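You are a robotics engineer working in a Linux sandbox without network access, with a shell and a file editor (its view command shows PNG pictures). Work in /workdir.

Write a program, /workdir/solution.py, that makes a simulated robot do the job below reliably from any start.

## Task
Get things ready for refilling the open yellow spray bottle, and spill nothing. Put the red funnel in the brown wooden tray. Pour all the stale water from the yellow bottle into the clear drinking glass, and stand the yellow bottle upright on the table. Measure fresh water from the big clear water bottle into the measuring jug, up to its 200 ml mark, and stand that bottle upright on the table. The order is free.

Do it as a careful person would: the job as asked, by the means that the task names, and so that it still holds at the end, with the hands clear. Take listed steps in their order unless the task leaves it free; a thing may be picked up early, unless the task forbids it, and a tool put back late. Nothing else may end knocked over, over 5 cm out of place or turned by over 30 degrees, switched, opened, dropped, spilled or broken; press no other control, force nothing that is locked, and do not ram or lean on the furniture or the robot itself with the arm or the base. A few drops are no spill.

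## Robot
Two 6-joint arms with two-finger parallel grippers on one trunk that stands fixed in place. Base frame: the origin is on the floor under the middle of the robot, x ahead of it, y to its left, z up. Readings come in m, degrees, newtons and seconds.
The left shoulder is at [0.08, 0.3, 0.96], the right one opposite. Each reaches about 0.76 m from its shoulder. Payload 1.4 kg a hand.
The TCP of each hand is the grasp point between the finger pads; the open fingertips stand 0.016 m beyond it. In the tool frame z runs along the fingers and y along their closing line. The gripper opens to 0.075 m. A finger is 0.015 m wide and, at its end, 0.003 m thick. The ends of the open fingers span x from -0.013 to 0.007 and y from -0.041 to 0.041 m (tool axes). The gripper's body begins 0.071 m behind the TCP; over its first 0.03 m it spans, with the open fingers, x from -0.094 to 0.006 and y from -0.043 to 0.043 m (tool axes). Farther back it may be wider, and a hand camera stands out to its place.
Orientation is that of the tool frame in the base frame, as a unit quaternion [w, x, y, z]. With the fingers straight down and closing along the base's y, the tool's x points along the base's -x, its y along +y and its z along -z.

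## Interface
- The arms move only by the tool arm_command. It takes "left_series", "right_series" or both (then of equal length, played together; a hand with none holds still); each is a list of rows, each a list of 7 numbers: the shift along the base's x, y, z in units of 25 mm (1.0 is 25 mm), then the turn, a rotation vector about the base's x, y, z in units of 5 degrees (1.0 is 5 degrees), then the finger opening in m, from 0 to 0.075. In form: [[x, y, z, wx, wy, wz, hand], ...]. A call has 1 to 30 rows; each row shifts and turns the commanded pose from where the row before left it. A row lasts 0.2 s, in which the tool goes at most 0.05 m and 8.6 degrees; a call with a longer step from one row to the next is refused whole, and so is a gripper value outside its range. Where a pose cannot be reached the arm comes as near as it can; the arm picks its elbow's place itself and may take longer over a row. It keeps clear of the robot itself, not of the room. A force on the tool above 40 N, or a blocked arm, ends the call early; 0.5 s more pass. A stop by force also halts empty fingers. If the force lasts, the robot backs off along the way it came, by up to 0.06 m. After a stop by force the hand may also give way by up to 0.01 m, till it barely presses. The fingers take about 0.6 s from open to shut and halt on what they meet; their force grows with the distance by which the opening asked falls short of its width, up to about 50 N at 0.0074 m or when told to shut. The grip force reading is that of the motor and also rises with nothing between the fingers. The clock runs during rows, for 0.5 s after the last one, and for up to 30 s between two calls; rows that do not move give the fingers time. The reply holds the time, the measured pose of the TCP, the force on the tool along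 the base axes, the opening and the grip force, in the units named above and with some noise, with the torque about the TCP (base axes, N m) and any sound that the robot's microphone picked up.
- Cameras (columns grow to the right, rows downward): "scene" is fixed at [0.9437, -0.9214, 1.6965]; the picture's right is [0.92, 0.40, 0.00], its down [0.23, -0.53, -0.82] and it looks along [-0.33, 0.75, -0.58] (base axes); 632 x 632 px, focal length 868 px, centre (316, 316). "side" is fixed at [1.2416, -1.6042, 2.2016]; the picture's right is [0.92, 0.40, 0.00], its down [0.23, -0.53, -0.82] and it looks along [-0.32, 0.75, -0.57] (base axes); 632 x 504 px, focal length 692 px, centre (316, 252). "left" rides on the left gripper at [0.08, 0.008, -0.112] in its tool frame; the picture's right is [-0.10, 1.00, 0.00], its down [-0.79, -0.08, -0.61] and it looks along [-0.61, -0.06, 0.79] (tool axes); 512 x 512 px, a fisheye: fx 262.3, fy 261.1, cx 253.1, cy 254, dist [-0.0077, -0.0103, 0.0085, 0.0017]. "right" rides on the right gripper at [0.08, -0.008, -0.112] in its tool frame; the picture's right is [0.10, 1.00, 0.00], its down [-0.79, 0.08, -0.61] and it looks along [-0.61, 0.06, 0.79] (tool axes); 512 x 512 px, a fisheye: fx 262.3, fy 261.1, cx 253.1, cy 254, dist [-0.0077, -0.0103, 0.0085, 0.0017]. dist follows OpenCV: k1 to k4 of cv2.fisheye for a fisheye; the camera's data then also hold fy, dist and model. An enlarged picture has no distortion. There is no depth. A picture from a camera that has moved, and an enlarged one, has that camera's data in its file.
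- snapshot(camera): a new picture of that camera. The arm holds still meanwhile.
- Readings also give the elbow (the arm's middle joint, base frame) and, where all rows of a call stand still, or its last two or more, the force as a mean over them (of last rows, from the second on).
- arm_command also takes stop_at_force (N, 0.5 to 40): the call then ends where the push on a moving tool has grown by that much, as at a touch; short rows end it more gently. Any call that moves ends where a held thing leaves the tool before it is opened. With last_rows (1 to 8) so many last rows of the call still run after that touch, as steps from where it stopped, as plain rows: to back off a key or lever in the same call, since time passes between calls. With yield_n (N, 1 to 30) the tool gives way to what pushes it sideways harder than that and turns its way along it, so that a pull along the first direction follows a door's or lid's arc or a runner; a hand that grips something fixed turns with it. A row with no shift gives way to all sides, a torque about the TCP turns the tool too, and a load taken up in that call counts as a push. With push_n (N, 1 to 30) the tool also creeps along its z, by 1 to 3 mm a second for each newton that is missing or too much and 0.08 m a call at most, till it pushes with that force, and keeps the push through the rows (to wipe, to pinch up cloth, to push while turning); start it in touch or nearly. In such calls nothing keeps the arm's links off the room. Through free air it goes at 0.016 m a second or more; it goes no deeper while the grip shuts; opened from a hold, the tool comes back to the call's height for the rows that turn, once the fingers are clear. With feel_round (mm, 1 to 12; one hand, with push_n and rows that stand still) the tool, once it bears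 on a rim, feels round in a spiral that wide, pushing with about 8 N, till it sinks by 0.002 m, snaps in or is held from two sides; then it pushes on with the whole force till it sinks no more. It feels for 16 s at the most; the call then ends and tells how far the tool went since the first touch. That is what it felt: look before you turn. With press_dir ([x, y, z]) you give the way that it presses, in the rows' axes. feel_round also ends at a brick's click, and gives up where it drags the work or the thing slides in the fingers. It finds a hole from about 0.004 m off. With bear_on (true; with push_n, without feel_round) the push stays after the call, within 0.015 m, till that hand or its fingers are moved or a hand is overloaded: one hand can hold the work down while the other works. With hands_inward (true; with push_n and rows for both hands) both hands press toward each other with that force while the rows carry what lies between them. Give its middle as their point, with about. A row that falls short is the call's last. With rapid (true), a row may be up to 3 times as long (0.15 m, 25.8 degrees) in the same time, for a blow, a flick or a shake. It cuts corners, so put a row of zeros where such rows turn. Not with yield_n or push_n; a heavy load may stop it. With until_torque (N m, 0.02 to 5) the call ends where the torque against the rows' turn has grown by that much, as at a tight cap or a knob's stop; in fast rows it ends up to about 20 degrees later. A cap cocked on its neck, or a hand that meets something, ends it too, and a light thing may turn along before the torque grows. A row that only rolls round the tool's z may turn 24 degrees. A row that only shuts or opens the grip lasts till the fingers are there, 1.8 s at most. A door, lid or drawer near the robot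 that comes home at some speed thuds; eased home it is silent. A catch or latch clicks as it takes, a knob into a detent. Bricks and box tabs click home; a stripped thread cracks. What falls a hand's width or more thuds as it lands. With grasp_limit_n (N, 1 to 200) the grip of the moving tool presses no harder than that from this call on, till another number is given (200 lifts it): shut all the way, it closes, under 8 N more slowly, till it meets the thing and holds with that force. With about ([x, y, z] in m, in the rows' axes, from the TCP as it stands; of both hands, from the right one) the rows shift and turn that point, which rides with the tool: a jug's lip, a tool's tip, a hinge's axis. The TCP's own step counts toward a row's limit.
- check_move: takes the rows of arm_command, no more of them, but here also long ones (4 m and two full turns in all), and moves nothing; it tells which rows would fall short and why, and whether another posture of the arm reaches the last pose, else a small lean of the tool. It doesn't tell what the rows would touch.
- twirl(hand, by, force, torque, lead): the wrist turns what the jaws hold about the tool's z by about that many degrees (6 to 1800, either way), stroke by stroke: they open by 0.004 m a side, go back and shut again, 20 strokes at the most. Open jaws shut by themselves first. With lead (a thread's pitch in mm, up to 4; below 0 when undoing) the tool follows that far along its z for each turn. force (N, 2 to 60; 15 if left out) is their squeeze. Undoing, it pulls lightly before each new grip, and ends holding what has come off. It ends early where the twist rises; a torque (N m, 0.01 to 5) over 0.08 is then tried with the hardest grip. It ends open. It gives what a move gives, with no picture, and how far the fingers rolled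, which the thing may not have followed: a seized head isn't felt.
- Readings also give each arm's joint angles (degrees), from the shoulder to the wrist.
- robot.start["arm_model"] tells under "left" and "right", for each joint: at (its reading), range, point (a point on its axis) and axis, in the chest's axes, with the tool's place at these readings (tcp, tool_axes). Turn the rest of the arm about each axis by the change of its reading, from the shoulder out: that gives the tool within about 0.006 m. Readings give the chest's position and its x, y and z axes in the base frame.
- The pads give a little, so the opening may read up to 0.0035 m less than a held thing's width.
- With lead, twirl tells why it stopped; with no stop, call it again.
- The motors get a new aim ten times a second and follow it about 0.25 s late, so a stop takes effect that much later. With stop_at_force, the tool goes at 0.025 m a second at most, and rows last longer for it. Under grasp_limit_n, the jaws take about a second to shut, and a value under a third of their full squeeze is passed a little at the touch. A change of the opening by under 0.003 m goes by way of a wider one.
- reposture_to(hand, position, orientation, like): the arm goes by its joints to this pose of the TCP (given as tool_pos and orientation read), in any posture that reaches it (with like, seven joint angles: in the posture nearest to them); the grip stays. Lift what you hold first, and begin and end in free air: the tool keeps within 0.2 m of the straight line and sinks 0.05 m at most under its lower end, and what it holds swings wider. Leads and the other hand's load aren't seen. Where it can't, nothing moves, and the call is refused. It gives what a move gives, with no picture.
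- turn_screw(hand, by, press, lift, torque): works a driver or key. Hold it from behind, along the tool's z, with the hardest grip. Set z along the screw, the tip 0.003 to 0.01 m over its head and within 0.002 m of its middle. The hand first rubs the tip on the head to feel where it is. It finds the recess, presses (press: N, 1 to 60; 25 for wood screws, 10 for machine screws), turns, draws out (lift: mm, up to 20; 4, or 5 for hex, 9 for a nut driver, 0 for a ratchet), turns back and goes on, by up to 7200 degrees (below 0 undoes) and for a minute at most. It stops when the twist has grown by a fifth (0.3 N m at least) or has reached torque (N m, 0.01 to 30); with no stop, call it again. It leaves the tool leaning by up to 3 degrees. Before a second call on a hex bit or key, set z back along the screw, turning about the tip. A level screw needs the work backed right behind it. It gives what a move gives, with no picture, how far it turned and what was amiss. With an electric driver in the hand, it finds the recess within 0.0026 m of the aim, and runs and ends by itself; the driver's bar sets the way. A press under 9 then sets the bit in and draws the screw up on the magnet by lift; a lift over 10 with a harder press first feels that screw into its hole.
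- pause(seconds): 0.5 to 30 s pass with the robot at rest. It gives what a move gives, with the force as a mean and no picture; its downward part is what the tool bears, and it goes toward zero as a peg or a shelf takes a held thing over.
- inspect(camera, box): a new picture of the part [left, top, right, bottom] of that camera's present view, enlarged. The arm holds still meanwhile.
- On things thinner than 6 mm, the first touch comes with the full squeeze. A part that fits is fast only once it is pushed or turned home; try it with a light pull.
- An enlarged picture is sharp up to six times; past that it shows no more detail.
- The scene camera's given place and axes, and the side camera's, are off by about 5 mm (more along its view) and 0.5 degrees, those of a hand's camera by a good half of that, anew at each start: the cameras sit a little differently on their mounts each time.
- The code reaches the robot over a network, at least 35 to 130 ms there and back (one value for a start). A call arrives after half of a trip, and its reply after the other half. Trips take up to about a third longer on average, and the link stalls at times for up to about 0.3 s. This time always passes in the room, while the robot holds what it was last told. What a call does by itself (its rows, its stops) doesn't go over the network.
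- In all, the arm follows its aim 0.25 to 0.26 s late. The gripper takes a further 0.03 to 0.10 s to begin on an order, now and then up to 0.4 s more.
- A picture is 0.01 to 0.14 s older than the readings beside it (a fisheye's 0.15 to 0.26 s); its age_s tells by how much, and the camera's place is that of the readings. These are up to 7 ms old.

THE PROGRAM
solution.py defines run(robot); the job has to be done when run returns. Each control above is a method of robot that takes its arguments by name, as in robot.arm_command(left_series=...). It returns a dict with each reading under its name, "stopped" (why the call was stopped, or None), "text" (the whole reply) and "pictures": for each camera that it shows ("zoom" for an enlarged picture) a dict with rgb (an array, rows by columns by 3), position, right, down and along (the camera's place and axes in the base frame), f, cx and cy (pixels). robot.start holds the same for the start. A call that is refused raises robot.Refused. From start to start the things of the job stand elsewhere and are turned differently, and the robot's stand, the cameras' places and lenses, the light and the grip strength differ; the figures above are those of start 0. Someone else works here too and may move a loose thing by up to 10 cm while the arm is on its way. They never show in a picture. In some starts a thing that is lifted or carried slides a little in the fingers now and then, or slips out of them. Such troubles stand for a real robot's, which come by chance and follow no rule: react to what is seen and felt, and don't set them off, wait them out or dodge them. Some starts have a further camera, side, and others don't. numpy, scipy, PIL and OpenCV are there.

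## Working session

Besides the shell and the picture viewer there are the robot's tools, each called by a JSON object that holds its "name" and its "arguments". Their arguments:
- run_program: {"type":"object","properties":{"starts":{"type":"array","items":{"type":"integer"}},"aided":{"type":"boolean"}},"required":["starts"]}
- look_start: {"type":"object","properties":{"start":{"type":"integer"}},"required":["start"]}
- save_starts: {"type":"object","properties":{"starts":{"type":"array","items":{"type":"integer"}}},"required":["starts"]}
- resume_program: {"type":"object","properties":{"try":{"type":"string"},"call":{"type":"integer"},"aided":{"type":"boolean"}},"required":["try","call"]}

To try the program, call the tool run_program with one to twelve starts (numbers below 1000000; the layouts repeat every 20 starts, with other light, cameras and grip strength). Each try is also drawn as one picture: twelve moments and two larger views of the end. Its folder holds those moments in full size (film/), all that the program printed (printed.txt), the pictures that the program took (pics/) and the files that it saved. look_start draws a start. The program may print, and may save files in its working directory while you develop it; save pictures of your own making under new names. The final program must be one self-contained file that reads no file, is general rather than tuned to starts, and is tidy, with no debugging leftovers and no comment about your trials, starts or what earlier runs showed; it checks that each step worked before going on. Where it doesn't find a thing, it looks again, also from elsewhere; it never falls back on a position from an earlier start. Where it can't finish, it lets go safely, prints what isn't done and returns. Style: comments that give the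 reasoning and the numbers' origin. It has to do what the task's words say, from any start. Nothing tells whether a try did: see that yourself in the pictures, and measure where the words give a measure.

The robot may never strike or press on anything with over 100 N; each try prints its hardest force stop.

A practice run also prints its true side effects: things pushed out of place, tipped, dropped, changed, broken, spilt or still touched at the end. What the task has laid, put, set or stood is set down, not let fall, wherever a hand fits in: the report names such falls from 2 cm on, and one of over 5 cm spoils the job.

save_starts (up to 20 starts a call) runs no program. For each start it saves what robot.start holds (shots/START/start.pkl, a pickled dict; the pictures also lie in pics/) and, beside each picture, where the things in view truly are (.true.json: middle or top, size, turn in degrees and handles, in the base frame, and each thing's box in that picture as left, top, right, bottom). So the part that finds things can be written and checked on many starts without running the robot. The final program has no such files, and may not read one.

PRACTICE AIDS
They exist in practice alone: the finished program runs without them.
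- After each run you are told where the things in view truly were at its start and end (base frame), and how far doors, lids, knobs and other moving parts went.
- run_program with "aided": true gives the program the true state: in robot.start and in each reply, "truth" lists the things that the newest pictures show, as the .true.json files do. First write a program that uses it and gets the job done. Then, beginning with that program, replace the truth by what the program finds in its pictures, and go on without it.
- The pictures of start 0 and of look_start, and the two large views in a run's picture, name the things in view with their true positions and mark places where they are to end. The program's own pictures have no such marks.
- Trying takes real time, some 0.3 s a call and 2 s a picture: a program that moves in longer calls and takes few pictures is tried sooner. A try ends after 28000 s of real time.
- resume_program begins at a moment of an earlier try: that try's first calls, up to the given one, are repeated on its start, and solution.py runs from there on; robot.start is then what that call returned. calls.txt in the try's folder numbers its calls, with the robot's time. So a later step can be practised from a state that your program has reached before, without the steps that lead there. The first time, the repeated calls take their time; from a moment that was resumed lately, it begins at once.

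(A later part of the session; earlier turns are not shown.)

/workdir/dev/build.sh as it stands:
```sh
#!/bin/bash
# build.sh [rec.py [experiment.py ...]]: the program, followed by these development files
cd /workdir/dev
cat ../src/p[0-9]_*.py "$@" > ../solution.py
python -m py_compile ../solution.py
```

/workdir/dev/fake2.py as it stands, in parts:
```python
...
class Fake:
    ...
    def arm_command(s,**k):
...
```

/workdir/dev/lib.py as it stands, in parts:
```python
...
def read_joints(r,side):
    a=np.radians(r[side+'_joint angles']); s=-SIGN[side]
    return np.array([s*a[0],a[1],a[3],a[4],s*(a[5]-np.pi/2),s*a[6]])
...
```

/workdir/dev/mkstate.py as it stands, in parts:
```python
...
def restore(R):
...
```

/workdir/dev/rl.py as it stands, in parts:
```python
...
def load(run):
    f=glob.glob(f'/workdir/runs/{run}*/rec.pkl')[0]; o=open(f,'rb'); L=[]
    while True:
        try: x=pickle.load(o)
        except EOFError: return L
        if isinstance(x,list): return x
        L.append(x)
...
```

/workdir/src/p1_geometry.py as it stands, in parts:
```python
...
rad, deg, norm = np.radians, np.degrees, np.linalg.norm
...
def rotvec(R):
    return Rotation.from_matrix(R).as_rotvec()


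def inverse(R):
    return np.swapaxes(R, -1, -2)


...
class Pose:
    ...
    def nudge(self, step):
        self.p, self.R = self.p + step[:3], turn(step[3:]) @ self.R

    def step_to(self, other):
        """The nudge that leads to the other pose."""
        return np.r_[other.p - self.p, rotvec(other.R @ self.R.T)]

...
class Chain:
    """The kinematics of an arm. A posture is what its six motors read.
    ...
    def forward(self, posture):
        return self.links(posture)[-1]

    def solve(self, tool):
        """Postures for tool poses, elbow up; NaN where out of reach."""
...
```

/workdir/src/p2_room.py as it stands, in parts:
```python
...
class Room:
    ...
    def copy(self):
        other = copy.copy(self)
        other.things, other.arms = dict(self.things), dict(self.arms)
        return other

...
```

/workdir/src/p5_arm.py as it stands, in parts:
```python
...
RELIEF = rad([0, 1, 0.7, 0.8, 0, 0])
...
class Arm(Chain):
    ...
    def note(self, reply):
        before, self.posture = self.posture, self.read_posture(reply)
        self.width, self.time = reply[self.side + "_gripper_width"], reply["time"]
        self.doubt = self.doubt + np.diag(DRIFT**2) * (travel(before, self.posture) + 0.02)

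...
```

{"name": "run_program", "arguments": {"starts": [7,9,13,17], "aided": true}}

```text
start 7: the program ran to its end; ended at 329 s after 345 calls; force stops 0; side effects: none; picture: runs/014_start7/film.png
truly, at the start (base frame, m): funnel middle [0.281, 0.034, 0.782], turned 80.0 degrees; tray top [0.73, 0.04, 0.759], turned -90.0 degrees; yellow spray bottle middle [0.494, 0.303, 0.827], turned 17.0 degrees; tumbler middle [0.307, 0.217, 0.796], turned -13.0 degrees; pine table top [0.578, 0.25, 0.75], turned -90.0 degrees; big water bottle middle [0.451, -0.2, 0.908], turned -60.0 degrees; measuring jug middle [0.527, 0.033, 0.822], turned -93.0 degrees; sponge middle [0.56, 0.45, 0.766]; paper towel middle [0.629, -0.349, 0.757], its own corners [[0.542, -0.284, 0.754], [0.541, -0.286, 0.755], [0.735, -0.329, 0.757], [0.735, -0.328, 0.756]], 54% lying open; paper towel middle [0.628, -0.347, 0.755], its own corners [[0.541, -0.283, 0.752], [0.541, -0.283, 0.753], [0.734, -0.326, 0.755], [0.734, -0.326, 0.755]], 54% lying open; paper towel middle [0.636, -0.333, 0.751], its own corners [[0.576, -0.271, 0.75], [0.576, -0.271, 0.751], [0.72, -0.311, 0.751], [0.72, -0.311, 0.75]], 54% lying open; paper towel middle [0.637, -0.335, 0.752], its own corners [[0.575, -0.273, 0.752], [0.575, -0.274, 0.752], [0.722, -0.313, 0.752], [0.722, -0.313, 0.751]], 55% lying open; paper towel middle [0.642, -0.346, 0.754], its own corners [[0.568, -0.28, 0.754], [0.568, -0.28, 0.755], [0.74, -0.327, 0.754], [0.74, -0.327, 0.753]], 54% lying open; paper towel middle [0.644, -0.344, 0.753], its own corners [[0.572, -0.275, 0.753], [0.572, -0.275, 0.753], [0.742, -0.33, 0.751], [0.742, -0.329, 0.75]], 54% lying open; teaspoon middle [0.555, 0.59, 0.757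], turned -82.0 degrees; hand mirror middle [0.69, 0.53, 0.756], turned -86.0 degrees
truly, at the end (base frame, m): funnel middle [0.711, 0.098, 0.791], turned -172.0 degrees; tray top [0.73, 0.04, 0.759], turned -90.0 degrees; yellow spray bottle middle [0.5, 0.304, 0.827], turned 17.0 degrees; tumbler middle [0.307, 0.217, 0.796], turned -13.0 degrees; pine table top [0.578, 0.25, 0.75], turned -90.0 degrees; big water bottle middle [0.446, -0.191, 0.908], turned -60.0 degrees; measuring jug middle [0.527, 0.033, 0.822], turned -93.0 degrees
truly, parts that move: blue sprayer trigger turns from 0 (shut) to 24 (open) degrees: -0 at the start, -0 to -0 on the way, -0 at the end; blue sprayer nozzle turns from 0 (shut) to 180 (open) degrees: 180 at the start, 180 to 180 on the way, 180 at the end; yellow sprayer nozzle turns from 0 (shut) to 180 (open) degrees: 180 at the start, 180 to 180 on the way, 180 at the end; yellow sprayer trigger turns from 0 (shut) to 24 (open) degrees: -0 at the start, -0 to -0 on the way, -0 at the end
Planning anew: the funnel has been moved by 6 cm.
Planning anew: the funnel has been moved by 1 cm.
Trouble: the left arm was stopped: stopped in row 4 (left hand): the arm was blocked; the commanded pose is now the measured one.
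Trouble: the left arm was stopped: stopped in row 4 (left hand): the arm was blocked; the commanded pose is now the measured one.
Trouble: the left arm was stopped: stopped in row 4 (left hand): the arm was blocked; the commanded pose is now the measured one.
Trouble: 'big bottle'.
Trouble: the left arm was stopped: stopped in row 3 (left hand): the arm was blocked; the commanded pose is now the measured one.
Trouble: the left arm was stopped: stopped in row 3 (left hand): the arm was blocked; the commanded pose is now the measured one.
Trouble: 'big bottle'.
Done: putting the funnel in the tray.
Done: emptying the yellow bottle into the glass and standing it up.
Not done: measuring 200 ml into the jug and standing the big bottle up.

start 9: the program ran to its end; ended at 345 s after 381 calls; force stops 0; side effects: none; picture: runs/014_start9/film.png
truly, at the start (base frame, m): funnel middle [0.518, -0.133, 0.782], turned -47.0 degrees; tray top [0.735, 0.226, 0.759], turned -45.0 degrees; yellow spray bottle middle [0.436, 0.24, 0.827], turned -160.0 degrees; tumbler middle [0.433, -0.045, 0.796], turned 98.0 degrees; pine table top [0.479, 0.267, 0.75], turned -45.0 degrees; big water bottle middle [0.745, -0.088, 0.908], turned -87.0 degrees; measuring jug middle [0.611, 0.067, 0.822], turned -45.0 degrees; sponge middle [0.325, 0.396, 0.766]; teaspoon middle [0.223, 0.491, 0.757], turned -37.0 degrees; hand mirror middle [0.361, 0.544, 0.756], turned -41.0 degrees; yellow sprayer nozzle middle [0.42, 0.598, 0.764], turned to 180.0 degrees (shut 0.0, open 180.0); yellow sprayer trigger middle [0.404, 0.614, 0.787], turned to -0.0 degrees (shut 0.0, open 24.0); spray head middle [0.358, 0.66, 0.823], turned 135.0 degrees; seed tray middle [0.113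, 0.651, 0.772], turned -42.0 degrees; kitchen scale tare button middle [0.236, 0.71, 0.769], slid to -0.0 (shut 0.0, open 0.002)
truly, at the end (base frame, m): funnel middle [0.701, 0.267, 0.791], turned 5.0 degrees; tray top [0.735, 0.226, 0.759], turned -45.0 degrees; yellow spray bottle middle [0.435, 0.243, 0.827], turned -160.0 degrees; tumbler middle [0.433, -0.045, 0.796], turned 98.0 degrees; pine table top [0.479, 0.267, 0.75], turned -45.0 degrees; big water bottle middle [0.744, -0.086, 0.908], turned -90.0 degrees; measuring jug middle [0.611, 0.067, 0.822], turned -45.0 degrees; sponge middle [0.325, 0.396, 0.766]; teaspoon middle [0.223, 0.491, 0.757], turned -37.0 degrees; hand mirror middle [0.361, 0.544, 0.756], turned -41.0 degrees
truly, parts that move: yellow sprayer nozzle turns from 0 (shut) to 180 (open) degrees: 180 at the start, 180 to 180 on the way, 180 at the end; yellow sprayer trigger turns from 0 (shut) to 24 (open) degrees: -0 at the start, -0 to -0 on the way, -0 at the end; kitchen scale tare button slides from 0 (shut) to 2 (open) mm: -0 at the start, -0 to -0 on the way, -0 at the end; blue sprayer nozzle turns from 0 (shut) to 180 (open) degrees: 180 at the start, 180 to 180 on the way, 180 at the end; blue sprayer trigger turns from 0 (shut) to 24 (open) degrees: -0 at the start, -0 to -0 on the way, -0 at the end
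Done: putting the funnel in the tray.
Done: emptying the yellow bottle into the glass and standing it up.
Done: measuring 200 ml into the jug and standing the big bottle up.

start 13: the program ran to its end; ended at 396 s after 423 calls; force stops 0; side effects: none; picture: runs/014_start13/film.png
truly, at the start (base frame, m): funnel middle [0.327, -0.161, 0.782], turned -164.0 degrees; tray top [0.78, -0.06, 0.759], turned -90.0 degrees; yellow spray bottle middle [0.562, 0.225, 0.827], turned -156.0 degrees; tumbler middle [0.433, 0.159, 0.796], turned -115.0 degrees; pine table top [0.628, 0.15, 0.75], turned -90.0 degrees; big water bottle middle [0.45, -0.33, 0.908], turned -64.0 degrees; measuring jug middle [0.543, -0.08, 0.822], turned 83.0 degrees; sponge middle [0.61, 0.35, 0.766]; teaspoon middle [0.605, 0.49, 0.757], turned -82.0 degrees; hand mirror middle [0.74, 0.43, 0.756], turned -86.0 degrees; paper towel middle [0.686, -0.433, 0.751], its own corners [[0.626, -0.371, 0.75], [0.626, -0.371, 0.751], [0.77, -0.411, 0.751], [0.77, -0.411, 0.75]], 54% lying open; paper towel middle [0.678, -0.447, 0.755], its own corners [[0.591, -0.383, 0.752], [0.591, -0.383, 0.753], [0.784, -0.426, 0.755], [0.784, -0.426, 0.755]], 54% lying open; paper towel middle [0.679, -0.449, 0.757], its own corners [[0.592, -0.384, 0.754], [0.591, -0.386, 0.755], [0.785, -0.429, 0.757], [0.785, -0.428, 0.756]], 54% lying open; paper towel middle [0.687, -0.435, 0.752], its own corners [[0.625, -0.373, 0.752], [0.625, -0.374, 0.752], [0.772, -0.413, 0.752], [0.772, -0.413, 0.751]], 55% lying open; paper towel middle [0.692, -0.446, 0.754], its own corners [[0.618, -0.38, 0.754], [0.618, -0.38, 0.755], [0.79, -0.427, 0.754], [0.79, -0.427, 0.753]], 54% lying open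; paper towel middle [0.694, -0.444, 0.753], its own corners [[0.622, -0.375, 0.753], [0.622, -0.375, 0.753], [0.792, -0.43, 0.751], [0.792, -0.429, 0.75]], 54% lying open
truly, at the end (base frame, m): funnel middle [0.749, -0.12, 0.791], turned 162.0 degrees; tray top [0.78, -0.06, 0.759], turned -90.0 degrees; yellow spray bottle middle [0.565, 0.225, 0.827], turned -155.0 degrees; tumbler middle [0.433, 0.159, 0.796], turned -115.0 degrees; pine table top [0.628, 0.15, 0.75], turned -90.0 degrees; big water bottle middle [0.456, -0.327, 0.908], turned -64.0 degrees; measuring jug middle [0.543, -0.08, 0.822], turned 83.0 degrees
truly, parts that move: blue sprayer nozzle turns from 0 (shut) to 180 (open) degrees: 180 at the start, 180 to 180 on the way, 180 at the end; blue sprayer trigger turns from 0 (shut) to 24 (open) degrees: -0 at the start, -0 to -0 on the way, -0 at the end; yellow sprayer trigger turns from 0 (shut) to 24 (open) degrees: -0 at the start, -0 to -0 on the way, -0 at the end; yellow sprayer nozzle turns from 0 (shut) to 180 (open) degrees: 180 at the start, 180 to 180 on the way, 180 at the end
Done: putting the funnel in the tray.
Done: emptying the yellow bottle into the glass and standing it up.
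Done: measuring 200 ml into the jug and standing the big bottle up.

start 17: the program ran to its end; ended at 276 s after 259 calls; force stops 0; side effects: water bottle is still touched; picture: runs/014_start17/film.png
truly, at the start (base frame, m): funnel middle [0.432, 0.031, 0.782], turned -46.0 degrees; tray top [0.735, 0.368, 0.759], turned -45.0 degrees; yellow spray bottle middle [0.395, 0.442, 0.827], turned -151.0 degrees; tumbler middle [0.341, 0.163, 0.796], turned -161.0 degrees; pine table top [0.479, 0.409, 0.75], turned -45.0 degrees; big water bottle middle [0.742, 0.018, 0.908], turned -161.0 degrees; measuring jug middle [0.576, 0.213, 0.822], turned -148.0 degrees; sponge middle [0.325, 0.537, 0.766]; wooden tray middle [0.735, 0.368, 0.781], turned -45.0 degrees; teaspoon middle [0.223, 0.633, 0.757], turned -37.0 degrees; hand mirror middle [0.361, 0.686, 0.756], turned -41.0 degrees
truly, at the end (base frame, m): funnel middle [0.691, 0.402, 0.791], turned -16.0 degrees; tray top [0.735, 0.368, 0.759], turned -45.0 degrees; yellow spray bottle middle [0.402, 0.445, 0.827], turned -151.0 degrees; tumbler middle [0.341, 0.163, 0.796], turned -161.0 degrees; pine table top [0.479, 0.409, 0.75], turned -45.0 degrees; big water bottle middle [0.743, 0.021, 0.932], turned -161.0 degrees; measuring jug middle [0.576, 0.213, 0.822], turned -148.0 degrees; paper towel middle [0.939, 0.021, 0.757], its own corners [[0.832, 0.005, 0.754], [0.832, 0.004, 0.755], [0.999, 0.11, 0.757], [0.999, 0.111, 0.756]], 54% lying open; paper towel middle [0.937, 0.022, 0.755], its own corners [[0.83, 0.006, 0.752], [0.83, 0.005, 0.753], [0.997, 0.112, 0.755], [0.997, 0.112, 0.755]], 54% lying open; paper towel middle [0.933, 0.037, 0.751], its own corners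 [[0.846, 0.038, 0.75], [0.846, 0.038, 0.751], [0.977, 0.112, 0.751], [0.977, 0.112, 0.75]], 54% lying open; paper towel middle [0.935, 0.037, 0.752], its own corners [[0.848, 0.037, 0.752], [0.848, 0.036, 0.752], [0.979, 0.113, 0.752], [0.979, 0.113, 0.751]], 55% lying open; paper towel middle [0.946, 0.033, 0.754], its own corners [[0.847, 0.027, 0.754], [0.847, 0.027, 0.755], [1.002, 0.115, 0.754], [1.002, 0.115, 0.753]], 54% lying open; paper towel middle [0.946, 0.035, 0.753], its own corners [[0.847, 0.033, 0.753], [0.847, 0.033, 0.753], [1.005, 0.115, 0.751], [1.005, 0.115, 0.75]], 54% lying open; bottle cap middle [0.955, 0.247, 0.759], turned -45.0 degrees; wooden tray middle [0.735, 0.368, 0.781], turned -45.0 degrees
truly, parts that move: blue sprayer nozzle turns from 0 (shut) to 180 (open) degrees: 180 at the start, 180 to 180 on the way, 180 at the end; blue sprayer trigger turns from 0 (shut) to 24 (open) degrees: -0 at the start, -0 to -0 on the way, -0 at the end; yellow sprayer nozzle turns from 0 (shut) to 180 (open) degrees: 180 at the start, 180 to 180 on the way, 180 at the end; yellow sprayer trigger turns from 0 (shut) to 24 (open) degrees: -0 at the start, -0 to -0 on the way, -0 at the end
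Trouble: the left arm was stopped: stopped in row 5 (left hand): the arm was blocked; the commanded pose is now the measured one.
Trouble: the left arm was stopped: stopped in row 4 (left hand): the arm was blocked; the commanded pose is now the measured one.
Trouble: the left arm was stopped: stopped in row 4 (left hand): the arm was blocked; the commanded pose is now the measured one.
Trouble: 'big bottle'.
Trouble: the left arm was stopped: stopped in row 4 (left hand): the arm was blocked; the commanded pose is now the measured one.
Trouble: the left arm was stopped: stopped in row 4 (left hand): the arm was blocked; the commanded pose is now the measured one.
Trouble: 'big bottle'.
Trouble: the left arm was stopped: stopped in row 4 (left hand): the arm was blocked; the commanded pose is now the measured one.
Trouble: the left arm was stopped: stopped in row 4 (left hand): the arm was blocked; the commanded pose is now the measured one.
Done: putting the funnel in the tray.
Done: emptying the yellow bottle into the glass and standing it up.
Not done: measuring 200 ml into the jug and standing the big bottle up.
```

```bash
cd /workdir; grep -H -E "LAG|STOPPED|amount|taken|WIDTH|SOUND" runs/014_*/log.txt | cut -c6-170 | head -70
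```

```text
014_start13/log.txt:43 54s    taken right 0.0148 35.6 tilt 0.8
014_start13/log.txt:125 134s    taken left 0.0606 37.6 tilt 1.9
014_start13/log.txt:258 268s    taken right 0.0658 35.2 tilt 0.5
014_start13/log.txt:380 350s    amount 211
014_start17/log.txt:40 48s    taken left 0.0143 32.7 tilt 1.4
014_start17/log.txt:111 117s    taken left 0.0606 31.8 tilt 0.3
014_start17/log.txt:236 250s    taken left 0.065 33.0 tilt 1.0
014_start17/log.txt:240 253s STOPPED stopped in row 5 (left hand): the arm was blocked; the commanded pose is now the measured one
014_start17/log.txt:248 261s STOPPED stopped in row 4 (left hand): the arm was blocked; the commanded pose is now the measured one
014_start17/log.txt:250 264s STOPPED stopped in row 4 (left hand): the arm was blocked; the commanded pose is now the measured one
014_start17/log.txt:252 266s STOPPED stopped in row 4 (left hand): the arm was blocked; the commanded pose is now the measured one
014_start17/log.txt:254 269s STOPPED stopped in row 4 (left hand): the arm was blocked; the commanded pose is now the measured one
014_start17/log.txt:256 272s STOPPED stopped in row 4 (left hand): the arm was blocked; the commanded pose is now the measured one
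014_start17/log.txt:258 275s STOPPED stopped in row 4 (left hand): the arm was blocked; the commanded pose is now the measured one
014_start7/log.txt:74 72s    taken left 0.015 40.2 tilt 1.5
014_start7/log.txt:144 139s    taken left 0.0606 35.8 tilt 0.9
014_start7/log.txt:283 277s    taken left 0.0653 33.1 tilt 0.2
014_start7/log.txt:288 280s STOPPED stopped in row 4 (left hand): the arm was blocked; the commanded pose is now the measured one
014_start7/log.txt:296 286s STOPPED stopped in row 4 (left hand): the arm was blocked; the commanded pose is now the measured one
014_start7/log.txt:303 290s STOPPED stopped in row 4 (left hand): the arm was blocked; the commanded pose is now the measured one
014_start7/log.txt:305 293s STOPPED stopped in row 3 (left hand): the arm was blocked; the commanded pose is now the measured one
014_start7/log.txt:307 295s STOPPED stopped in row 3 (left hand): the arm was blocked; the commanded pose is now the measured one
014_start9/log.txt:43 47s    taken left 0.0141 34.6 tilt 2.2
014_start9/log.txt:110 109s    taken right 0.0609 35.2 tilt 2.2
014_start9/log.txt:214 218s    taken right 0.0655 37.0 tilt 0.3
014_start9/log.txt:328 290s    amount 200
```

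```bash
cd /workdir; sed -n '9,42p' runs/014_start7/log.txt | cut -c1-170
```

```text
12 12s      hand r ok blur 15>3 [ 2.6 -1.2  1.6] d 13.3 2.9 f0.81/0.8 y0.63/1.0 b0.87/0.9 j0.65/1.0 g0.77/0.7 t0.60/1.0
12 12s    err {'fun': [1, -1, 0], 'yel': [2, -3, 0], 'big': [0, -2, 0], 'jug': [1, -1, 0], 'gla': [1, -2, 0], 'tra': [0, -4, 0]} 
12 12s == take funnel wall 37
12 12s    way l 4 goal [-27  28 109  53  49 105] gap 41
14 24s      hand l ok blur 3>2 [ 3.7 -0.9  0.7] d 1.5 0.5 f0.75/1.0 y0.34/1.0 b0.87/0.4 j0.63/0.9 g0.84/1.0 t0.61/1.0
21 30s      hand l ok blur 5>1 [ 4.3 -1.2  0.8] d 3.0 0.6 f0.24/1.0 b0.48/1.0 j0.78/0.4 g0.61/0.3
23 30s      hand r ok blur 3>3 [ 2.6 -1.2  1.5] d 0.5 0.1 f0.22/0.8 y0.56/0.5 b0.87/0.9 j0.65/1.0 g0.85/0.8 t0.59/1.0
23 30s      search fun 3 old 0.26/1.0 new 0.63 [ 14. -56.   0.]
24 30s !! review the funnel has been moved by 6 cm 
24 30s == take funnel wall 61
24 30s    way l 2 goal [-34  32 101  48  52  94] gap 37
26 35s      hand l ok blur 1>1 [ 4.3 -1.3  0.8] d 1.2 0.3 f0.20/1.0 b0.64/1.0
28 35s      hand r ok blur 3>2 [ 2.6 -1.2  1.5] d 0.5 0.1 f0.31/1.0 y0.61/0.2 b0.87/0.9 j0.65/1.0 g0.82/0.8 t0.58/1.0
30 36s      hand l ok blur 1>1 [ 4.4 -1.4  0.7] d 0.9 0.1 f0.24/1.0 b0.61/1.0
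32 36s      hand l ok blur 1>1 [ 4.3 -1.5  0.6] d 0.2 0.0 f0.23/1.0 b0.61/1.0
33 36s      hand r ok blur 2>2 [ 2.6 -1.2  1.5] d 0.2 0.0 f0.31/1.0 b0.87/0.9 j0.64/1.0 g0.68/0.6 t0.57/1.0
35 38s      hand l ok blur 1>1 [ 4.3 -1.5  0.6] d 0.7 0.1 f0.23/1.0 b0.59/1.0
37 38s      hand l ok blur 1>1 [ 4.3 -1.5  0.6] d 0.1 0.0 f0.22/1.0 b0.60/1.0
38 38s      hand r ok blur 2>2 [ 2.6 -1.2  1.5] d 0.1 0.0 f0.32/1.0 b0.87/0.9 j0.65/1.0 g0.65/0.7 t0.58/1.0
42 42s      hand l ok blur 2>1 [ 4.3 -1.5  0.5] d 0.6 0.2 f0.22/1.0 b0.55/0.8
44 42s      hand l ok blur 1>1 [ 4.3 -1.5  0.5] d 0.3 0.1 f0.23/1.0 b0.55/0.8
45 42s      hand r ok blur 2>2 [ 2.6 -1.2  1.5] d 0.2 0.0 f0.35/1.0 b0.87/0.9 j0.66/0.9 g0.74/0.5 t0.57/1.0
49 45s      hand l ok blur 2>1 [ 4.3 -1.5  0.4] d 1.8 0.2 f0.30/1.0 b0.42/0.5
51 45s      hand l ok blur 1>1 [ 4.3 -1.5  0.4] d 0.5 0.1 f0.26/1.0 b0.41/0.5
52 45s      hand r ok blur 2>1 [ 2.6 -1.2  1.5] d 0.1 0.0 f0.26/0.9 b0.87/0.9 j0.64/0.9 g0.71/0.6 t0.56/1.0
52 45s      search fun 3 old 0.61/1.0 new 0.86 [  3. -11.   0.]
53 45s !! review the funnel has been moved by 1 cm 
58 53s == take funnel wall 111
58 53s    way l 2 goal [-34  34  99  48  52  93] gap 37
60 57s      hand l ok blur 3>1 [ 4.2 -1.6  0.4] d 1.5 0.1 f0.90/1.0 b0.63/1.0
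62 58s      hand l ok blur 1>1 [ 4.2 -1.6  0.5] d 0.4 0.1 f0.91/1.0 b0.59/1.0
66 61s      hand l ok blur 2>1 [ 4.3 -1.5  0.5] d 1.3 0.3 f0.93/1.0 b0.55/0.7
70 65s      hand l ok blur 2>1 [ 4.3 -1.5  0.5] d 0.8 0.1 f0.95/1.0 b0.44/0.5
74 72s    taken left 0.015 40.2 tilt 1.5
```

```bash
cd /workdir/dev; export OMP_NUM_THREADS=1; cat > lg1.py <<'E'
from rl import *
import sys
np.set_printoptions(precision=1)
L=load(sys.argv[1]); h=sys.argv[4]
for i in range(int(sys.argv[2]),int(sys.argv[3])):
    e=L[i]; r=e['reply']
    if e['name'] not in('arm_command','reposture_to'): continue
    s0=e['state']['arms'][h]; q=read_joints(r,h); P=forward(h,np.array(s0['told'])); n=0
    if e['name']=='arm_command':
        if h+'_series' not in e['kw']: continue
        for row in e['kw'][h+'_series']: prev=copy.copy(P); P.nudge(np.r_[np.array(row[:3])*.025,rad(row[3:6])*5]); n+=1
    t=solve(h,P); d=forward(h,q).step_to(P)
    print(i,n,r['time'],deg(q),'told',deg(t),'lag',deg(t-q),'%.0fmm %.1fd'%(norm(d[:3])*1000,deg(norm(d[3:]))),r[h+'_ft_force'],(r['stopped'] or '')[:17])
E
python lg1.py 014_start17 233 252 left; python lg1.py 014_start7 280 298 left
```

```text
233 2 243.2 [-26.8  67.4  54.5 -35.1 -18.9   2.2] told [-26.7  68.1  54.2 -35.2 -18.8   2.3] lag [ 0.1  0.7 -0.3 -0.1  0.1  0.1] 6mm 0.4d [-1.4, 0.2, 0.7] 
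234 5 245.1 [-26.8  67.4  54.4 -35.  -18.7   2.2] told [-26.7  68.1  54.2 -35.2 -18.8   2.3] lag [ 0.1  0.7 -0.2 -0.2 -0.1  0.1] 7mm 0.4d [-1.9, 0.7, 0.1] 
235 11 247.9 [-26.8  66.7  53.8 -33.  -18.8   2.2] told [-26.7  64.2  52.4 -37.9 -18.7   2.2] lag [ 0.1 -2.5 -1.4 -4.9  0.1  0. ] 63mm 8.8d [9.0, -5.3, -4.4] 
236 6 249.7 [-26.4  62.9  50.7 -25.8 -18.5   2.3] told [-26.2  60.6  49.3 -31.2 -18.3   2.4] lag [ 0.2 -2.3 -1.4 -5.4  0.2  0.1] 63mm 9.1d [-6.0, 2.3, -4.8] 
240 5 253.1 [-26.3  58.7  61.  -25.8 -16.4  -5. ] told [-26.1  55.1  59.4 -36.7 -16.3  -5.9] lag [  0.2  -3.6  -1.6 -10.9   0.1  -0.9] 103mm 16.4d [0.0, 0.2, -2.4] stopped in row 5 
241 0 254.1 [-26.2  61.8  51.1 -26.  -18.    2.2] told [-26.2  60.6  49.3 -31.2 -18.3   2.4] lag [ 0.  -1.2 -1.8 -5.2 -0.3  0.2] 52mm 8.2d [-6.2, 2.9, -5.2] 
242 3 255.3 [-26.4  61.8  50.9 -26.6 -18.3   2.3] told [-26.4  60.3  49.3 -31.8 -18.4   2.4] lag [-0.  -1.5 -1.6 -5.2 -0.1  0.1] 53mm 8.2d [-4.4, 2.3, -4.1] 
246 3 257.4 [-26.5  62.4  51.7 -28.3 -18.3   2.4] told [-26.5  61.2  50.7 -34.  -18.5   2.4] lag [-0.  -1.2 -1.  -5.7 -0.2 -0. ] 47mm 7.9d [-2.2, 1.8, -2.1] 
247 4 258.8 [-26.6  63.8  53.  -30.6 -18.4   2.4] told [-26.7  62.6  51.9 -36.2 -18.7   2.2] lag [-0.1 -1.2 -1.1 -5.6 -0.3 -0.2] 46mm 7.9d [8.6, -2.8, -2.8] 
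248 4 260.7 [-26.5  65.5  54.4 -29.7 -18.3   2.2] told [-26.9  64.   52.7 -38.  -18.9   2.1] lag [-0.4 -1.5 -1.7 -8.3 -0.6 -0.1] 67mm 11.6d [-1.2, 0.1, -2.3] stopped in row 4 
249 0 261.5 [-26.5  65.2  54.4 -30.4 -18.4   2.3] told [-26.7  62.6  51.9 -36.2 -18.7   2.2] lag [-0.2 -2.6 -2.5 -5.8 -0.3 -0.1] 77mm 10.8d [4.6, -2.2, -6.5] 
250 4 263.5 [-26.5  64.7  50.9 -21.7 -18.3   2.1] told [-26.8  60.8  49.1 -31.5 -18.8   2.2] lag [-0.3 -3.9 -1.8 -9.8 -0.5  0.1] 104mm 15.5d [1.3, -0.9, -1.5] stopped in row 4 
251 0 264.3 [-26.5  64.8  52.9 -30.1 -18.3   2.2] told [-26.7  62.6  51.9 -36.2 -18.7   2.2] lag [-0.2 -2.2 -1.  -6.1 -0.4  0. ] 60mm 9.2d [10.8, -5.3, -4.9] 
280 2 270.4 [-52.8  44.5  99.7 -57.9   0.1  -1.7] told [-52.9  45.1  99.1 -57.3  -0.2  -1.5] lag [-0.1  0.6 -0.6  0.6 -0.3  0.2] 5mm 0.7d [-2.8, 4.1, -0.2] 
281 5 272.6 [-52.7  44.6  99.7 -58.    0.1  -1.7] told [-52.9  45.1  99.1 -57.3  -0.2  -1.5] lag [-0.2  0.5 -0.6  0.7 -0.3  0.2] 4mm 0.7d [-2.6, 3.3, 2.3] 
282 10 275.1 [-52.7  42.8  99.2 -54.6  -0.1  -1.6] told [-52.7  40.8  97.8 -59.7  -0.3  -1.6] lag [ 0.  -2.  -1.4 -5.1 -0.2 -0. ] 55mm 8.5d [2.8, -2.1, -3.7] 
283 6 276.9 [-52.3  36.7  96.9 -47.4   0.5  -1.9] told [-52.3  34.7  95.6 -52.4   0.4  -2.1] lag [ 0.  -2.  -1.3 -5.  -0.1 -0.2] 53mm 8.3d [0.5, -1.2, -4.0] 
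288 4 279.7 [-51.8  36.8  99.6 -43.4   0.6  -6.3] told [-51.7  33.5  98.2 -54.2   0.5  -6.7] lag [  0.1  -3.3  -1.4 -10.8  -0.1  -0.4] 93mm 15.5d [-0.4, -1.0, -0.6] stopped in row 4 
289 0 280.5 [-52.1  36.7  97.7 -46.5   0.5  -2.4] told [-52.3  34.7  95.6 -52.4   0.4  -2.1] lag [-0.2 -2.  -2.1 -5.9 -0.1  0.3] 64mm 10.0d [0.4, 1.6, -2.3] 
290 3 281.8 [-52.   36.7  97.  -47.3   0.5  -2.4] told [-52.1  35.2  95.4 -53.    0.5  -2.5] lag [-0.1 -1.5 -1.6 -5.7  0.  -0.1] 54mm 8.8d [-2.2, 2.8, -2.9] 
295 4 283.7 [-52.2  38.5  97.8 -51.2   0.4  -2.3] told [-52.4  37.5  96.7 -56.7   0.3  -2.3] lag [-0.2 -1.  -1.1 -5.5 -0.1  0. ] 43mm 7.6d [1.3, -1.0, -4.7] 
296 4 285.5 [-52.5  42.2  98.8 -50.8   0.3  -2.3] told [-52.8  40.4  97.8 -60.3   0.1  -2.2] lag [-0.3 -1.8 -1.  -9.5 -0.2  0.1] 68mm 12.3d [-0.3, 0.4, -1.3] stopped in row 4 
297 0 286.3 [-52.4  40.9  98.7 -50.8   0.2  -2.2] told [-52.4  37.5  96.7 -56.7   0.3  -2.3] lag [ 0.  -3.4 -2.  -5.9  0.1 -0.1] 78mm 11.3d [2.8, -4.1, -9.6] 
```

```bash
cd /workdir/dev; export OMP_NUM_THREADS=1; cat > lg5.py <<'E'
from rl import *
import sys
np.set_printoptions(precision=1)
for f in sorted(glob.glob('/workdir/runs/01[14]*/rec.pkl')):
    run=f.split('/')[3]; L=load(run); out=[]; bad=False
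    for i in range(1,len(L)-1):
        e=L[i]; r=e['reply']
        if e['name']!='arm_command': continue
        h='left' if 'left_series' in e['kw'] else 'right'; s0=e['state']['arms'][h]
        if not s0['load'] or s0['load'][0]!='big bottle': continue
        q=read_joints(r,h); P=forward(h,np.array(s0['told']))
        for row in e['kw'][h+'_series']: P.nudge(np.r_[np.array(row[:3])*.025,rad(row[3:6])*5])
        if r['stopped']:
            if run.startswith('011'): break
            continue
        d=forward(h,q).step_to(P); dt=Chain(h,np.array(s0['errors'])).forward(q).step_to(P); t=solve(h,P)
        out.append([norm(d[:3])*1000,deg(norm(d[3:])),norm(dt[:3])*1000,deg(norm(dt[3:])),*np.abs(deg(t-q))[1:]]); err=deg(s0['errors'][:6])
    out=np.array(out); print(run,h,len(out),'err',err,'max read',out[:,:2].max(0),'max true',out[:,2:4].max(0),'joints',out[:,4:].max(0),'stops',sum(bool(e['reply'].get('stopped')) for e in L))
E
python lg5.py; python lg1.py 014_start17 252 260 left;  python lg1.py 014_start7 298 312 left
```

```text
011_start0 right 52 err [ 0.4  0.4  1.   1.5 -0.4  0.4] max read [65.2  9.8] max true [70.5 11. ] joints [2.6 2.3 5.8 1.  3.7] stops 0
011_start3 left 50 err [-0.5  0.6  0.2  2.8 -2.1 -3.2] max read [64.6 11.7] max true [79.4 13. ] joints [2.6 2.2 7.2 0.8 4. ] stops 0
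011_start4 left 47 err [-0.   1.5  0.2  1.3 -3.4  2.4] max read [70.1 10.5] max true [80.  13.8] joints [3.2 2.2 6.  0.9 3.8] stops 0
011_start6 left 64 err [ 0.   0.6  0.8 -3.4  0.4 -0.4] max read [63.  10.6] max true [55.8  7.8] joints [2.7 2.2 6.4 1.5 4. ] stops 0
011_start7 left 8 err [-0.1  0.7  0.7  2.8 -0.2  0.9] max read [68.2 11.3] max true [88.5 15.5] joints [2.9 1.9 7.  0.6 4.1] stops 1
011_start8 left 74 err [-0.2  0.7  0.6  0.2 -2.1  4.7] max read [73.6 10.4] max true [79.3 12.6] joints [2.7 2.4 5.5 1.5 4.4] stops 0
014_start13 right 54 err [ 0.1  0.7 -0.  -1.1  0.7  1. ] max read [26.   5.5] max true [25.7  3.5] joints [1.6 1.1 4.  1.8 3.7] stops 0
014_start17 left 5 err [-0.2  0.8  0.2  3.3 -0.3 -2.4] max read [63.2  9.1] max true [81.1 12. ] joints [2.5 1.6 5.7 0.3 0.2] stops 7
014_start7 left 12 err [ 0.   0.3  0.4  3.4 -0.5  0.7] max read [57.4  8.9] max true [78.3 12.8] joints [2.  1.6 5.7 0.2 0.3] stops 5
014_start9 right 60 err [ 0.4  0.4  1.1 -0.2  1.5  2.5] max read [62.9  9. ] max true [56.3  9.9] joints [2.6 1.7 5.5 0.8 3.6] stops 0
252 4 266.3 [-26.6  64.8  51.  -21.8 -18.3   2. ] told [-26.8  60.7  49.1 -31.4 -18.7   2.2] lag [-0.2 -4.1 -1.9 -9.6 -0.4  0.2] 107mm 15.6d [-0.2, -0.4, -2.7] stopped in row 4 
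253 0 267.2 [-26.5  64.9  53.1 -30.5 -18.3   2.1] told [-26.7  62.6  51.9 -36.2 -18.7   2.2] lag [-0.2 -2.3 -1.2 -5.7 -0.4  0.1] 61mm 9.1d [-1.0, 0.6, -5.1] 
254 4 269.1 [-26.6  64.7  51.2 -21.7 -18.5   2. ] told [-26.8  60.6  49.1 -31.4 -18.7   2.2] lag [-0.2 -4.1 -2.1 -9.7 -0.2  0.2] 109mm 15.9d [1.1, -0.1, -2.6] stopped in row 4 
255 0 270.0 [-26.7  64.7  52.9 -29.9 -18.6   2.1] told [-26.7  62.6  51.9 -36.2 -18.7   2.2] lag [ 0.  -2.1 -1.  -6.3 -0.1  0.1] 60mm 9.3d [-0.9, 0.9, -4.5] 
256 4 272.0 [-26.6  64.7  51.1 -21.7 -18.5   2.1] told [-26.8  60.6  49.1 -31.4 -18.7   2.2] lag [-0.2 -4.1 -2.  -9.7 -0.2  0.1] 108mm 15.8d [1.1, -0.5, -1.2] stopped in row 4 
257 0 272.8 [-26.6  64.7  53.2 -30.5 -18.4   2.1] told [-26.7  62.6  51.9 -36.2 -18.7   2.2] lag [-0.1 -2.1 -1.3 -5.7 -0.3  0.1] 60mm 9.0d [8.0, -3.9, -3.2] 
258 4 274.8 [-26.6  64.7  51.1 -22.1 -18.5   2.1] told [-26.8  60.5  49.1 -31.4 -18.7   2.2] lag [-0.2 -4.2 -2.  -9.3 -0.2  0.1] 107mm 15.4d [0.5, 0.2, -1.9] stopped in row 4 
259 0 275.7 [-26.6  64.7  52.8 -30.1 -18.5   2.2] told [-26.7  62.6  51.9 -36.2 -18.7   2.2] lag [-0.1 -2.1 -0.9 -6.1 -0.2  0. ] 58mm 9.0d [4.4, -2.1, -3.4] 
298 3 287.6 [-52.4  37.4  96.7 -48.1   0.3  -2.2] told [-52.6  35.4  95.5 -53.2   0.2  -2.2] lag [-0.2 -2.  -1.2 -5.1 -0.1  0. ] 53mm 8.3d [1.9, -2.2, -4.4] 
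303 4 290.0 [-52.4  40.1  98.4 -45.7   0.3  -2.2] told [-52.6  37.7  96.9 -56.8   0.2  -2. ] lag [ -0.2  -2.4  -1.5 -11.1  -0.1   0.2] 85mm 15.1d [0.4, -0.7, -1.6] stopped in row 4 
304 0 290.8 [-52.4  38.8  97.4 -46.8   0.3  -2.1] told [-52.6  35.4  95.5 -53.2   0.2  -2.2] lag [-0.2 -3.4 -1.9 -6.4 -0.1 -0.1] 79mm 11.7d [0.2, 0.4, -7.6] 
305 3 292.6 [-52.4  38.3  97.6 -42.6   0.3  -2.1] told [-52.4  35.3  95.7 -53.3   0.3  -1.8] lag [ -0.   -3.   -1.9 -10.7   0.    0.3] 94mm 15.7d [0.3, -0.8, -1.4] stopped in row 3 
306 0 293.3 [-52.4  38.1  97.5 -47.1   0.3  -2. ] told [-52.6  35.4  95.5 -53.2   0.2  -2.2] lag [-0.2 -2.7 -2.  -6.1 -0.1 -0.2] 71mm 10.8d [2.9, -4.0, -8.6] 
307 3 295.1 [-52.4  38.4  97.8 -42.3   0.3  -2.1] told [-52.4  35.4  95.7 -53.4   0.3  -1.8] lag [  0.   -3.   -2.1 -11.1   0.    0.3] 97mm 16.2d [0.4, -0.7, -1.7] stopped in row 3 
308 0 295.9 [-52.5  38.2  97.5 -47.    0.2  -2. ] told [-52.6  35.4  95.5 -53.2   0.2  -2.2] lag [-0.1 -2.8 -2.  -6.2  0.  -0.2] 72mm 11.0d [-1.7, 3.6, -6.3] 
309 3 297.3 [-52.4  37.4  97.3 -48.1   0.2  -1.9] told [-52.4  35.4  95.7 -53.4   0.3  -1.8] lag [ 0.  -2.  -1.6 -5.3  0.1  0.1] 57mm 8.9d [-2.6, 3.9, -5.0] 
```

```bash
cd /workdir/dev; export OMP_NUM_THREADS=1; sed -n '236,239p' ../runs/014_start17/calls.txt; python mkstate.py 014_start17 236 | cut -c1-60; cat > x5.py <<'E'
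def exp(R):
    j=restore(R); a=j.arms['left']; c=Chain('left'); F=open('exp.txt','w')
    def rep(goal,tag=None):
        p=c.forward(goal); x,y,z,w=Rotation.from_matrix(p.R).as_quat(); t=a.time
        try:
            r=R.reposture_to(hand='left',position=p.p.tolist(),orientation=[w,x,y,z],like=R.last['left_joint angles']); a.note(r); a.told=goal
            if tag or r['stopped']: print('rep',tag,'dt %.1f'%(a.time-t),'lag',deg(goal-a.posture),r['stopped'],file=F,flush=True)
        except R.Refused as e: print('refused',tag,e,file=F,flush=True)
    def lagof(goal): d=c.forward(a.posture).step_to(c.forward(goal)); return '%.0f/%.1f'%(norm(d[:3])*1000,deg(norm(d[3:])))
    def mv(goal,n,rest,relief=0,**kw):
        e=(1-np.cos(np.linspace(0,np.pi,n+1)[1:]))/2; Q=a.told+(goal-a.told)*np.append(e,np.ones(rest))[:,None]
        if relief: Q=np.vstack([Q,Q[-1]+RELIEF*relief])
        P=c.forward(np.vstack([a.told,Q])); rows=np.c_[np.diff(P.p,axis=0)/.025,deg(rotvec(P.R[1:]@inverse(P.R[:-1])))/5,np.zeros(len(Q))]
        t=a.time
        try: r=R.arm_command(left_series=rows.tolist(),**kw)
        except R.Refused as e: print('refused',kw,e,file=F); return 'R'
        a.note(r); a.told=Q[-1]; dt=a.time-t-.2*len(Q)
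        if r['stopped']: rep(Q[-1]); return 'X(%s)'%lagof(Q[-1])+('' if 'blocked' in r['stopped'] else r['stopped'][:40])
        return lagof(Q[-1])+(' +%.1fs'%dt if dt>.9 else '')
    far=rad([-26.2,50,55,-30,-18.3,2.4]); near=rad([-40,15,105,-45,-5,2])
    rep(far,'far')
    for name,b in (('far',far),('near',near)):
        rep(b,name)
        for dn,d in (('still',[0,0,0]),('up',[-2,-1,1]),('down',[2,1,-1]),('pitchup',[0,0,-3]),('pitchdown',[0,0,3]),('bigup',[-5,-3,3])):
            d=rad([0,*d,0,0]); o=[]
            for n,rest,rel in ((3,0,0),(3,5,0),(10,1,0),(3,1,1),(10,1,1),(3,1,2)):
                rep(b-d); o.append(mv(b,n,rest,rel))
            print(name,dn,o,file=F,flush=True)
    d=rad([0,-2,-1,-1,0,0])
    for kw in ({},{'yield_n':30},{'stop_at_force':40},{'rapid':True},{'until_torque':5},{'about':[-.2,.1,0]},{}):
        o=[]
        for k in range(4): rep(far-d); o.append(mv(far,3,1,0,**kw))
        print(kw,o,file=F,flush=True)
    for d in ([0,0,0,0,0,.3],[0,0,0,0,0,3],[0,0,0,0,0,10],[0,0,0,0,0,30],[10,0,0,0,0,0],[0,-10,10,0,0,0]):
        rep(far); rep(far-rad(d),str(d))
    rep(far); low=rad([-26.7,64.2,52.4,-37.9,-18.7,2.2])
    for k in (0,1,2,3,4): rep(low+rad([0,k,0.4*k,0,0,0]),'low%d'%k)
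    rep(low,'lift'); rep(far,'far')
E
./build.sh rec.py state.py x5.py
```

```text
236 249.7 s arm_command
237 249.7 s snapshot
238 249.9 s snapshot
239 250.1 s snapshot
236 arm_command 249.7 ['stopped', 'text', 'time', 'left_tool
```

{"name": "resume_program", "arguments": {"try": "014_start17", "call": 236, "aided": true}}

```text
start 17: the program ran to its end; ended at 626 s after 282 calls; force stops 0; side effects: water bottle is still touched; picture: runs/015_start17/film.png
truly, at the start (base frame, m): funnel middle [0.432, 0.031, 0.782], turned -46.0 degrees; tray top [0.735, 0.368, 0.759], turned -45.0 degrees; yellow spray bottle middle [0.395, 0.442, 0.827], turned -151.0 degrees; tumbler middle [0.341, 0.163, 0.796], turned -161.0 degrees; pine table top [0.479, 0.409, 0.75], turned -45.0 degrees; big water bottle middle [0.742, 0.018, 0.908], turned -161.0 degrees; measuring jug middle [0.576, 0.213, 0.822], turned -148.0 degrees; sponge middle [0.325, 0.537, 0.766]; wooden tray middle [0.735, 0.368, 0.781], turned -45.0 degrees; teaspoon middle [0.223, 0.633, 0.757], turned -37.0 degrees; hand mirror middle [0.361, 0.686, 0.756], turned -41.0 degrees
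truly, at the end (base frame, m): funnel middle [0.691, 0.402, 0.791], turned -16.0 degrees; tray top [0.735, 0.368, 0.759], turned -45.0 degrees; yellow spray bottle middle [0.402, 0.445, 0.827], turned -151.0 degrees; tumbler middle [0.341, 0.163, 0.796], turned -161.0 degrees; pine table top [0.479, 0.409, 0.75], turned -45.0 degrees; big water bottle middle [0.726, 0.031, 1.043], turned -161.0 degrees; measuring jug middle [0.576, 0.213, 0.822], turned -148.0 degrees; paper towel middle [0.939, 0.021, 0.757], its own corners [[0.832, 0.005, 0.754], [0.832, 0.004, 0.755], [0.999, 0.11, 0.757], [0.999, 0.111, 0.756]], 54% lying open; paper towel middle [0.937, 0.022, 0.755], its own corners [[0.83, 0.006, 0.752], [0.83, 0.005, 0.753], [0.997, 0.112, 0.755], [0.997, 0.112, 0.755]], 54% lying open; paper towel middle [0.933, 0.037, 0.751], its own corners [[0.846, 0.038, 0.75], [0.846, 0.038, 0.751], [0.977, 0.112, 0.751], [0.977, 0.112, 0.75]], 54% lying open; paper towel middle [0.935, 0.037, 0.752], its own corners [[0.848, 0.037, 0.752], [0.848, 0.036, 0.752], [0.979, 0.113, 0.752], [0.979, 0.113, 0.751]], 55% lying open; paper towel middle [0.946, 0.033, 0.754], its own corners [[0.847, 0.027, 0.754], [0.847, 0.027, 0.755], [1.002, 0.115, 0.754], [1.002, 0.115, 0.753]], 54% lying open; paper towel middle [0.946, 0.035, 0.753], its own corners [[0.847, 0.033, 0.753], [0.847, 0.033, 0.753], [1.005, 0.115, 0.751], [1.005, 0.115, 0.75]], 54% lying open; bottle cap middle [0.955, 0.247, 0.759], turned -45.0 degrees
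truly, parts that move: blue sprayer nozzle turns from 0 (shut) to 180 (open) degrees: 180 at the start, 180 to 180 on the way, 180 at the end; blue sprayer trigger turns from 0 (shut) to 24 (open) degrees: -0 at the start, -0 to -0 on the way, -0 at the end; yellow sprayer nozzle turns from 0 (shut) to 180 (open) degrees: 180 at the start, 180 to 180 on the way, 180 at the end; yellow sprayer trigger turns from 0 (shut) to 24 (open) degrees: -0 at the start, -0 to -0 on the way, -0 at the end
```

```bash
cd /workdir; cat runs/015_start17/exp.txt | cut -c1-200 | head -70
```

```text
rep far dt 0.9 lag [ 0.2 -2.6 -0.8 -5.8  0.1  0. ] None
rep far dt 0.8 lag [ 0.1 -2.6 -0.8 -5.8  0.1  0. ] None
far still ['63/9.3', '63/9.2', '62/9.2', '50/7.8', '52/8.1', '38/6.7']
far up ['X(87/11.8)', 'X(91/12.4)', 'X(90/12.0)', 'X(85/11.5)', '62/8.8', '45/7.2']
far down ['X(76/11.1)', 'X(75/10.9)', 'X(76/11.1)', '46/7.6', '42/7.3', 'X(65/9.7)']
far pitchup ['X(88/11.8)', 'X(90/12.2)', 'X(90/12.3)', '61/9.0', 'X(79/11.1)', 'X(73/10.7)']
far pitchdown ['77/9.9', 'X(94/12.5)', 'X(92/12.4)', '61/8.6', 'X(82/11.5)', '44/7.0']
far bigup ['X(89/11.9)', 'X(92/12.1)', 'X(95/12.8)', '63/9.0', 'X(84/11.5)', '52/7.7']
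rep near dt 1.4 lag [ 0.2 -2.2 -1.  -5.6  0.1  0.3] None
near still ['55/9.0', '55/9.0', '56/9.1', '42/7.3', '43/7.5', '36/6.6']
near up ['X(73/11.5)', 'X(73/11.3)', 'X(74/11.6)', '50/8.1', '50/8.0', '38/6.8']
near down ['46/8.3', '47/8.6', 'X(63/10.5)', '41/7.5', '42/7.5', '42/7.6']
near pitchup ['X(74/11.5)', 'X(73/11.4)', 'X(74/11.6)', 'X(68/10.9)', '50/8.5', '37/6.9']
near pitchdown ['61/9.2', '62/9.6', 'X(74/11.7)', 'X(66/10.3)', '47/7.9', '37/6.7']
near bigup ['62/9.4', '61/9.5', 'X(73/11.5)', '50/8.2', '48/7.9', '38/6.7']
{} ['X(91/12.4)', 'X(90/12.1)', 'X(91/12.2)', 'X(92/12.3)']
{'yield_n': 30} ['X(90/12.2)', 'X(93/12.6)', 'X(92/12.3)', 'X(92/12.0)']
{'stop_at_force': 40} ['X(91/12.1)', 'X(91/12.3)', 'X(88/11.9)', 'X(92/12.6)']
{'rapid': True} ['X(91/12.1)', 'X(92/12.2)', 'X(93/12.4)', 'X(91/12.3)']
{'until_torque': 5} ['X(90/12.3)', 'X(93/12.4)', 'X(93/12.4)', 'X(90/12.2)']
{'about': [-0.2, 0.1, 0]} ['X(81/11.1)', 'X(80/11.1)', 'X(83/11.2)', 'X(82/11.2)']
{} ['X(91/12.2)', 'X(92/12.5)', 'X(91/12.3)', 'X(93/12.5)']
rep [0, 0, 0, 0, 0, 0.3] dt 0.8 lag [ 0.  -3.7 -2.2 -6.2 -0.1 -0.2] None
rep [0, 0, 0, 0, 0, 3] dt 0.9 lag [ 0.  -3.6 -2.1 -6.2 -0.1 -0.3] None
rep [0, 0, 0, 0, 0, 10] dt 0.8 lag [-0.1 -3.4 -2.  -6.  -0.1 -0.8] None
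rep [0, 0, 0, 0, 0, 30] dt 1.0 lag [ 0.  -3.3 -1.9 -5.9 -0.2 -1.7] None
rep [10, 0, 0, 0, 0, 0] dt 0.9 lag [ 1.1 -3.4 -1.2 -5.9 -0.  -0.3] None
rep [0, -10, 10, 0, 0, 0] dt 0.9 lag [-0.1 -1.2 -2.2 -4.8  0.2 -0.5] None
rep low0 dt 1.0 lag [-0.2 -2.4 -1.7 -5.1 -0.1  0. ] None
rep low1 dt 0.8 lag [-0.2 -1.5 -1.3 -5.2 -0.1  0. ] None
rep low2 dt 0.8 lag [-0.2 -0.6 -0.9 -5.1 -0.1  0. ] None
rep low3 dt 0.8 lag [-0.1  0.  -0.4 -4.1  0.   0. ] None
rep low4 dt 0.9 lag [-0.1  0.5 -0.1 -2.6  0.1 -0.1] None
rep lift dt 0.8 lag [-0.1 -3.2 -1.7 -2.9  0.  -0.1] None
rep far dt 1.0 lag [ 0.2 -1.5 -1.4 -5.3 -0.   0. ] None
```

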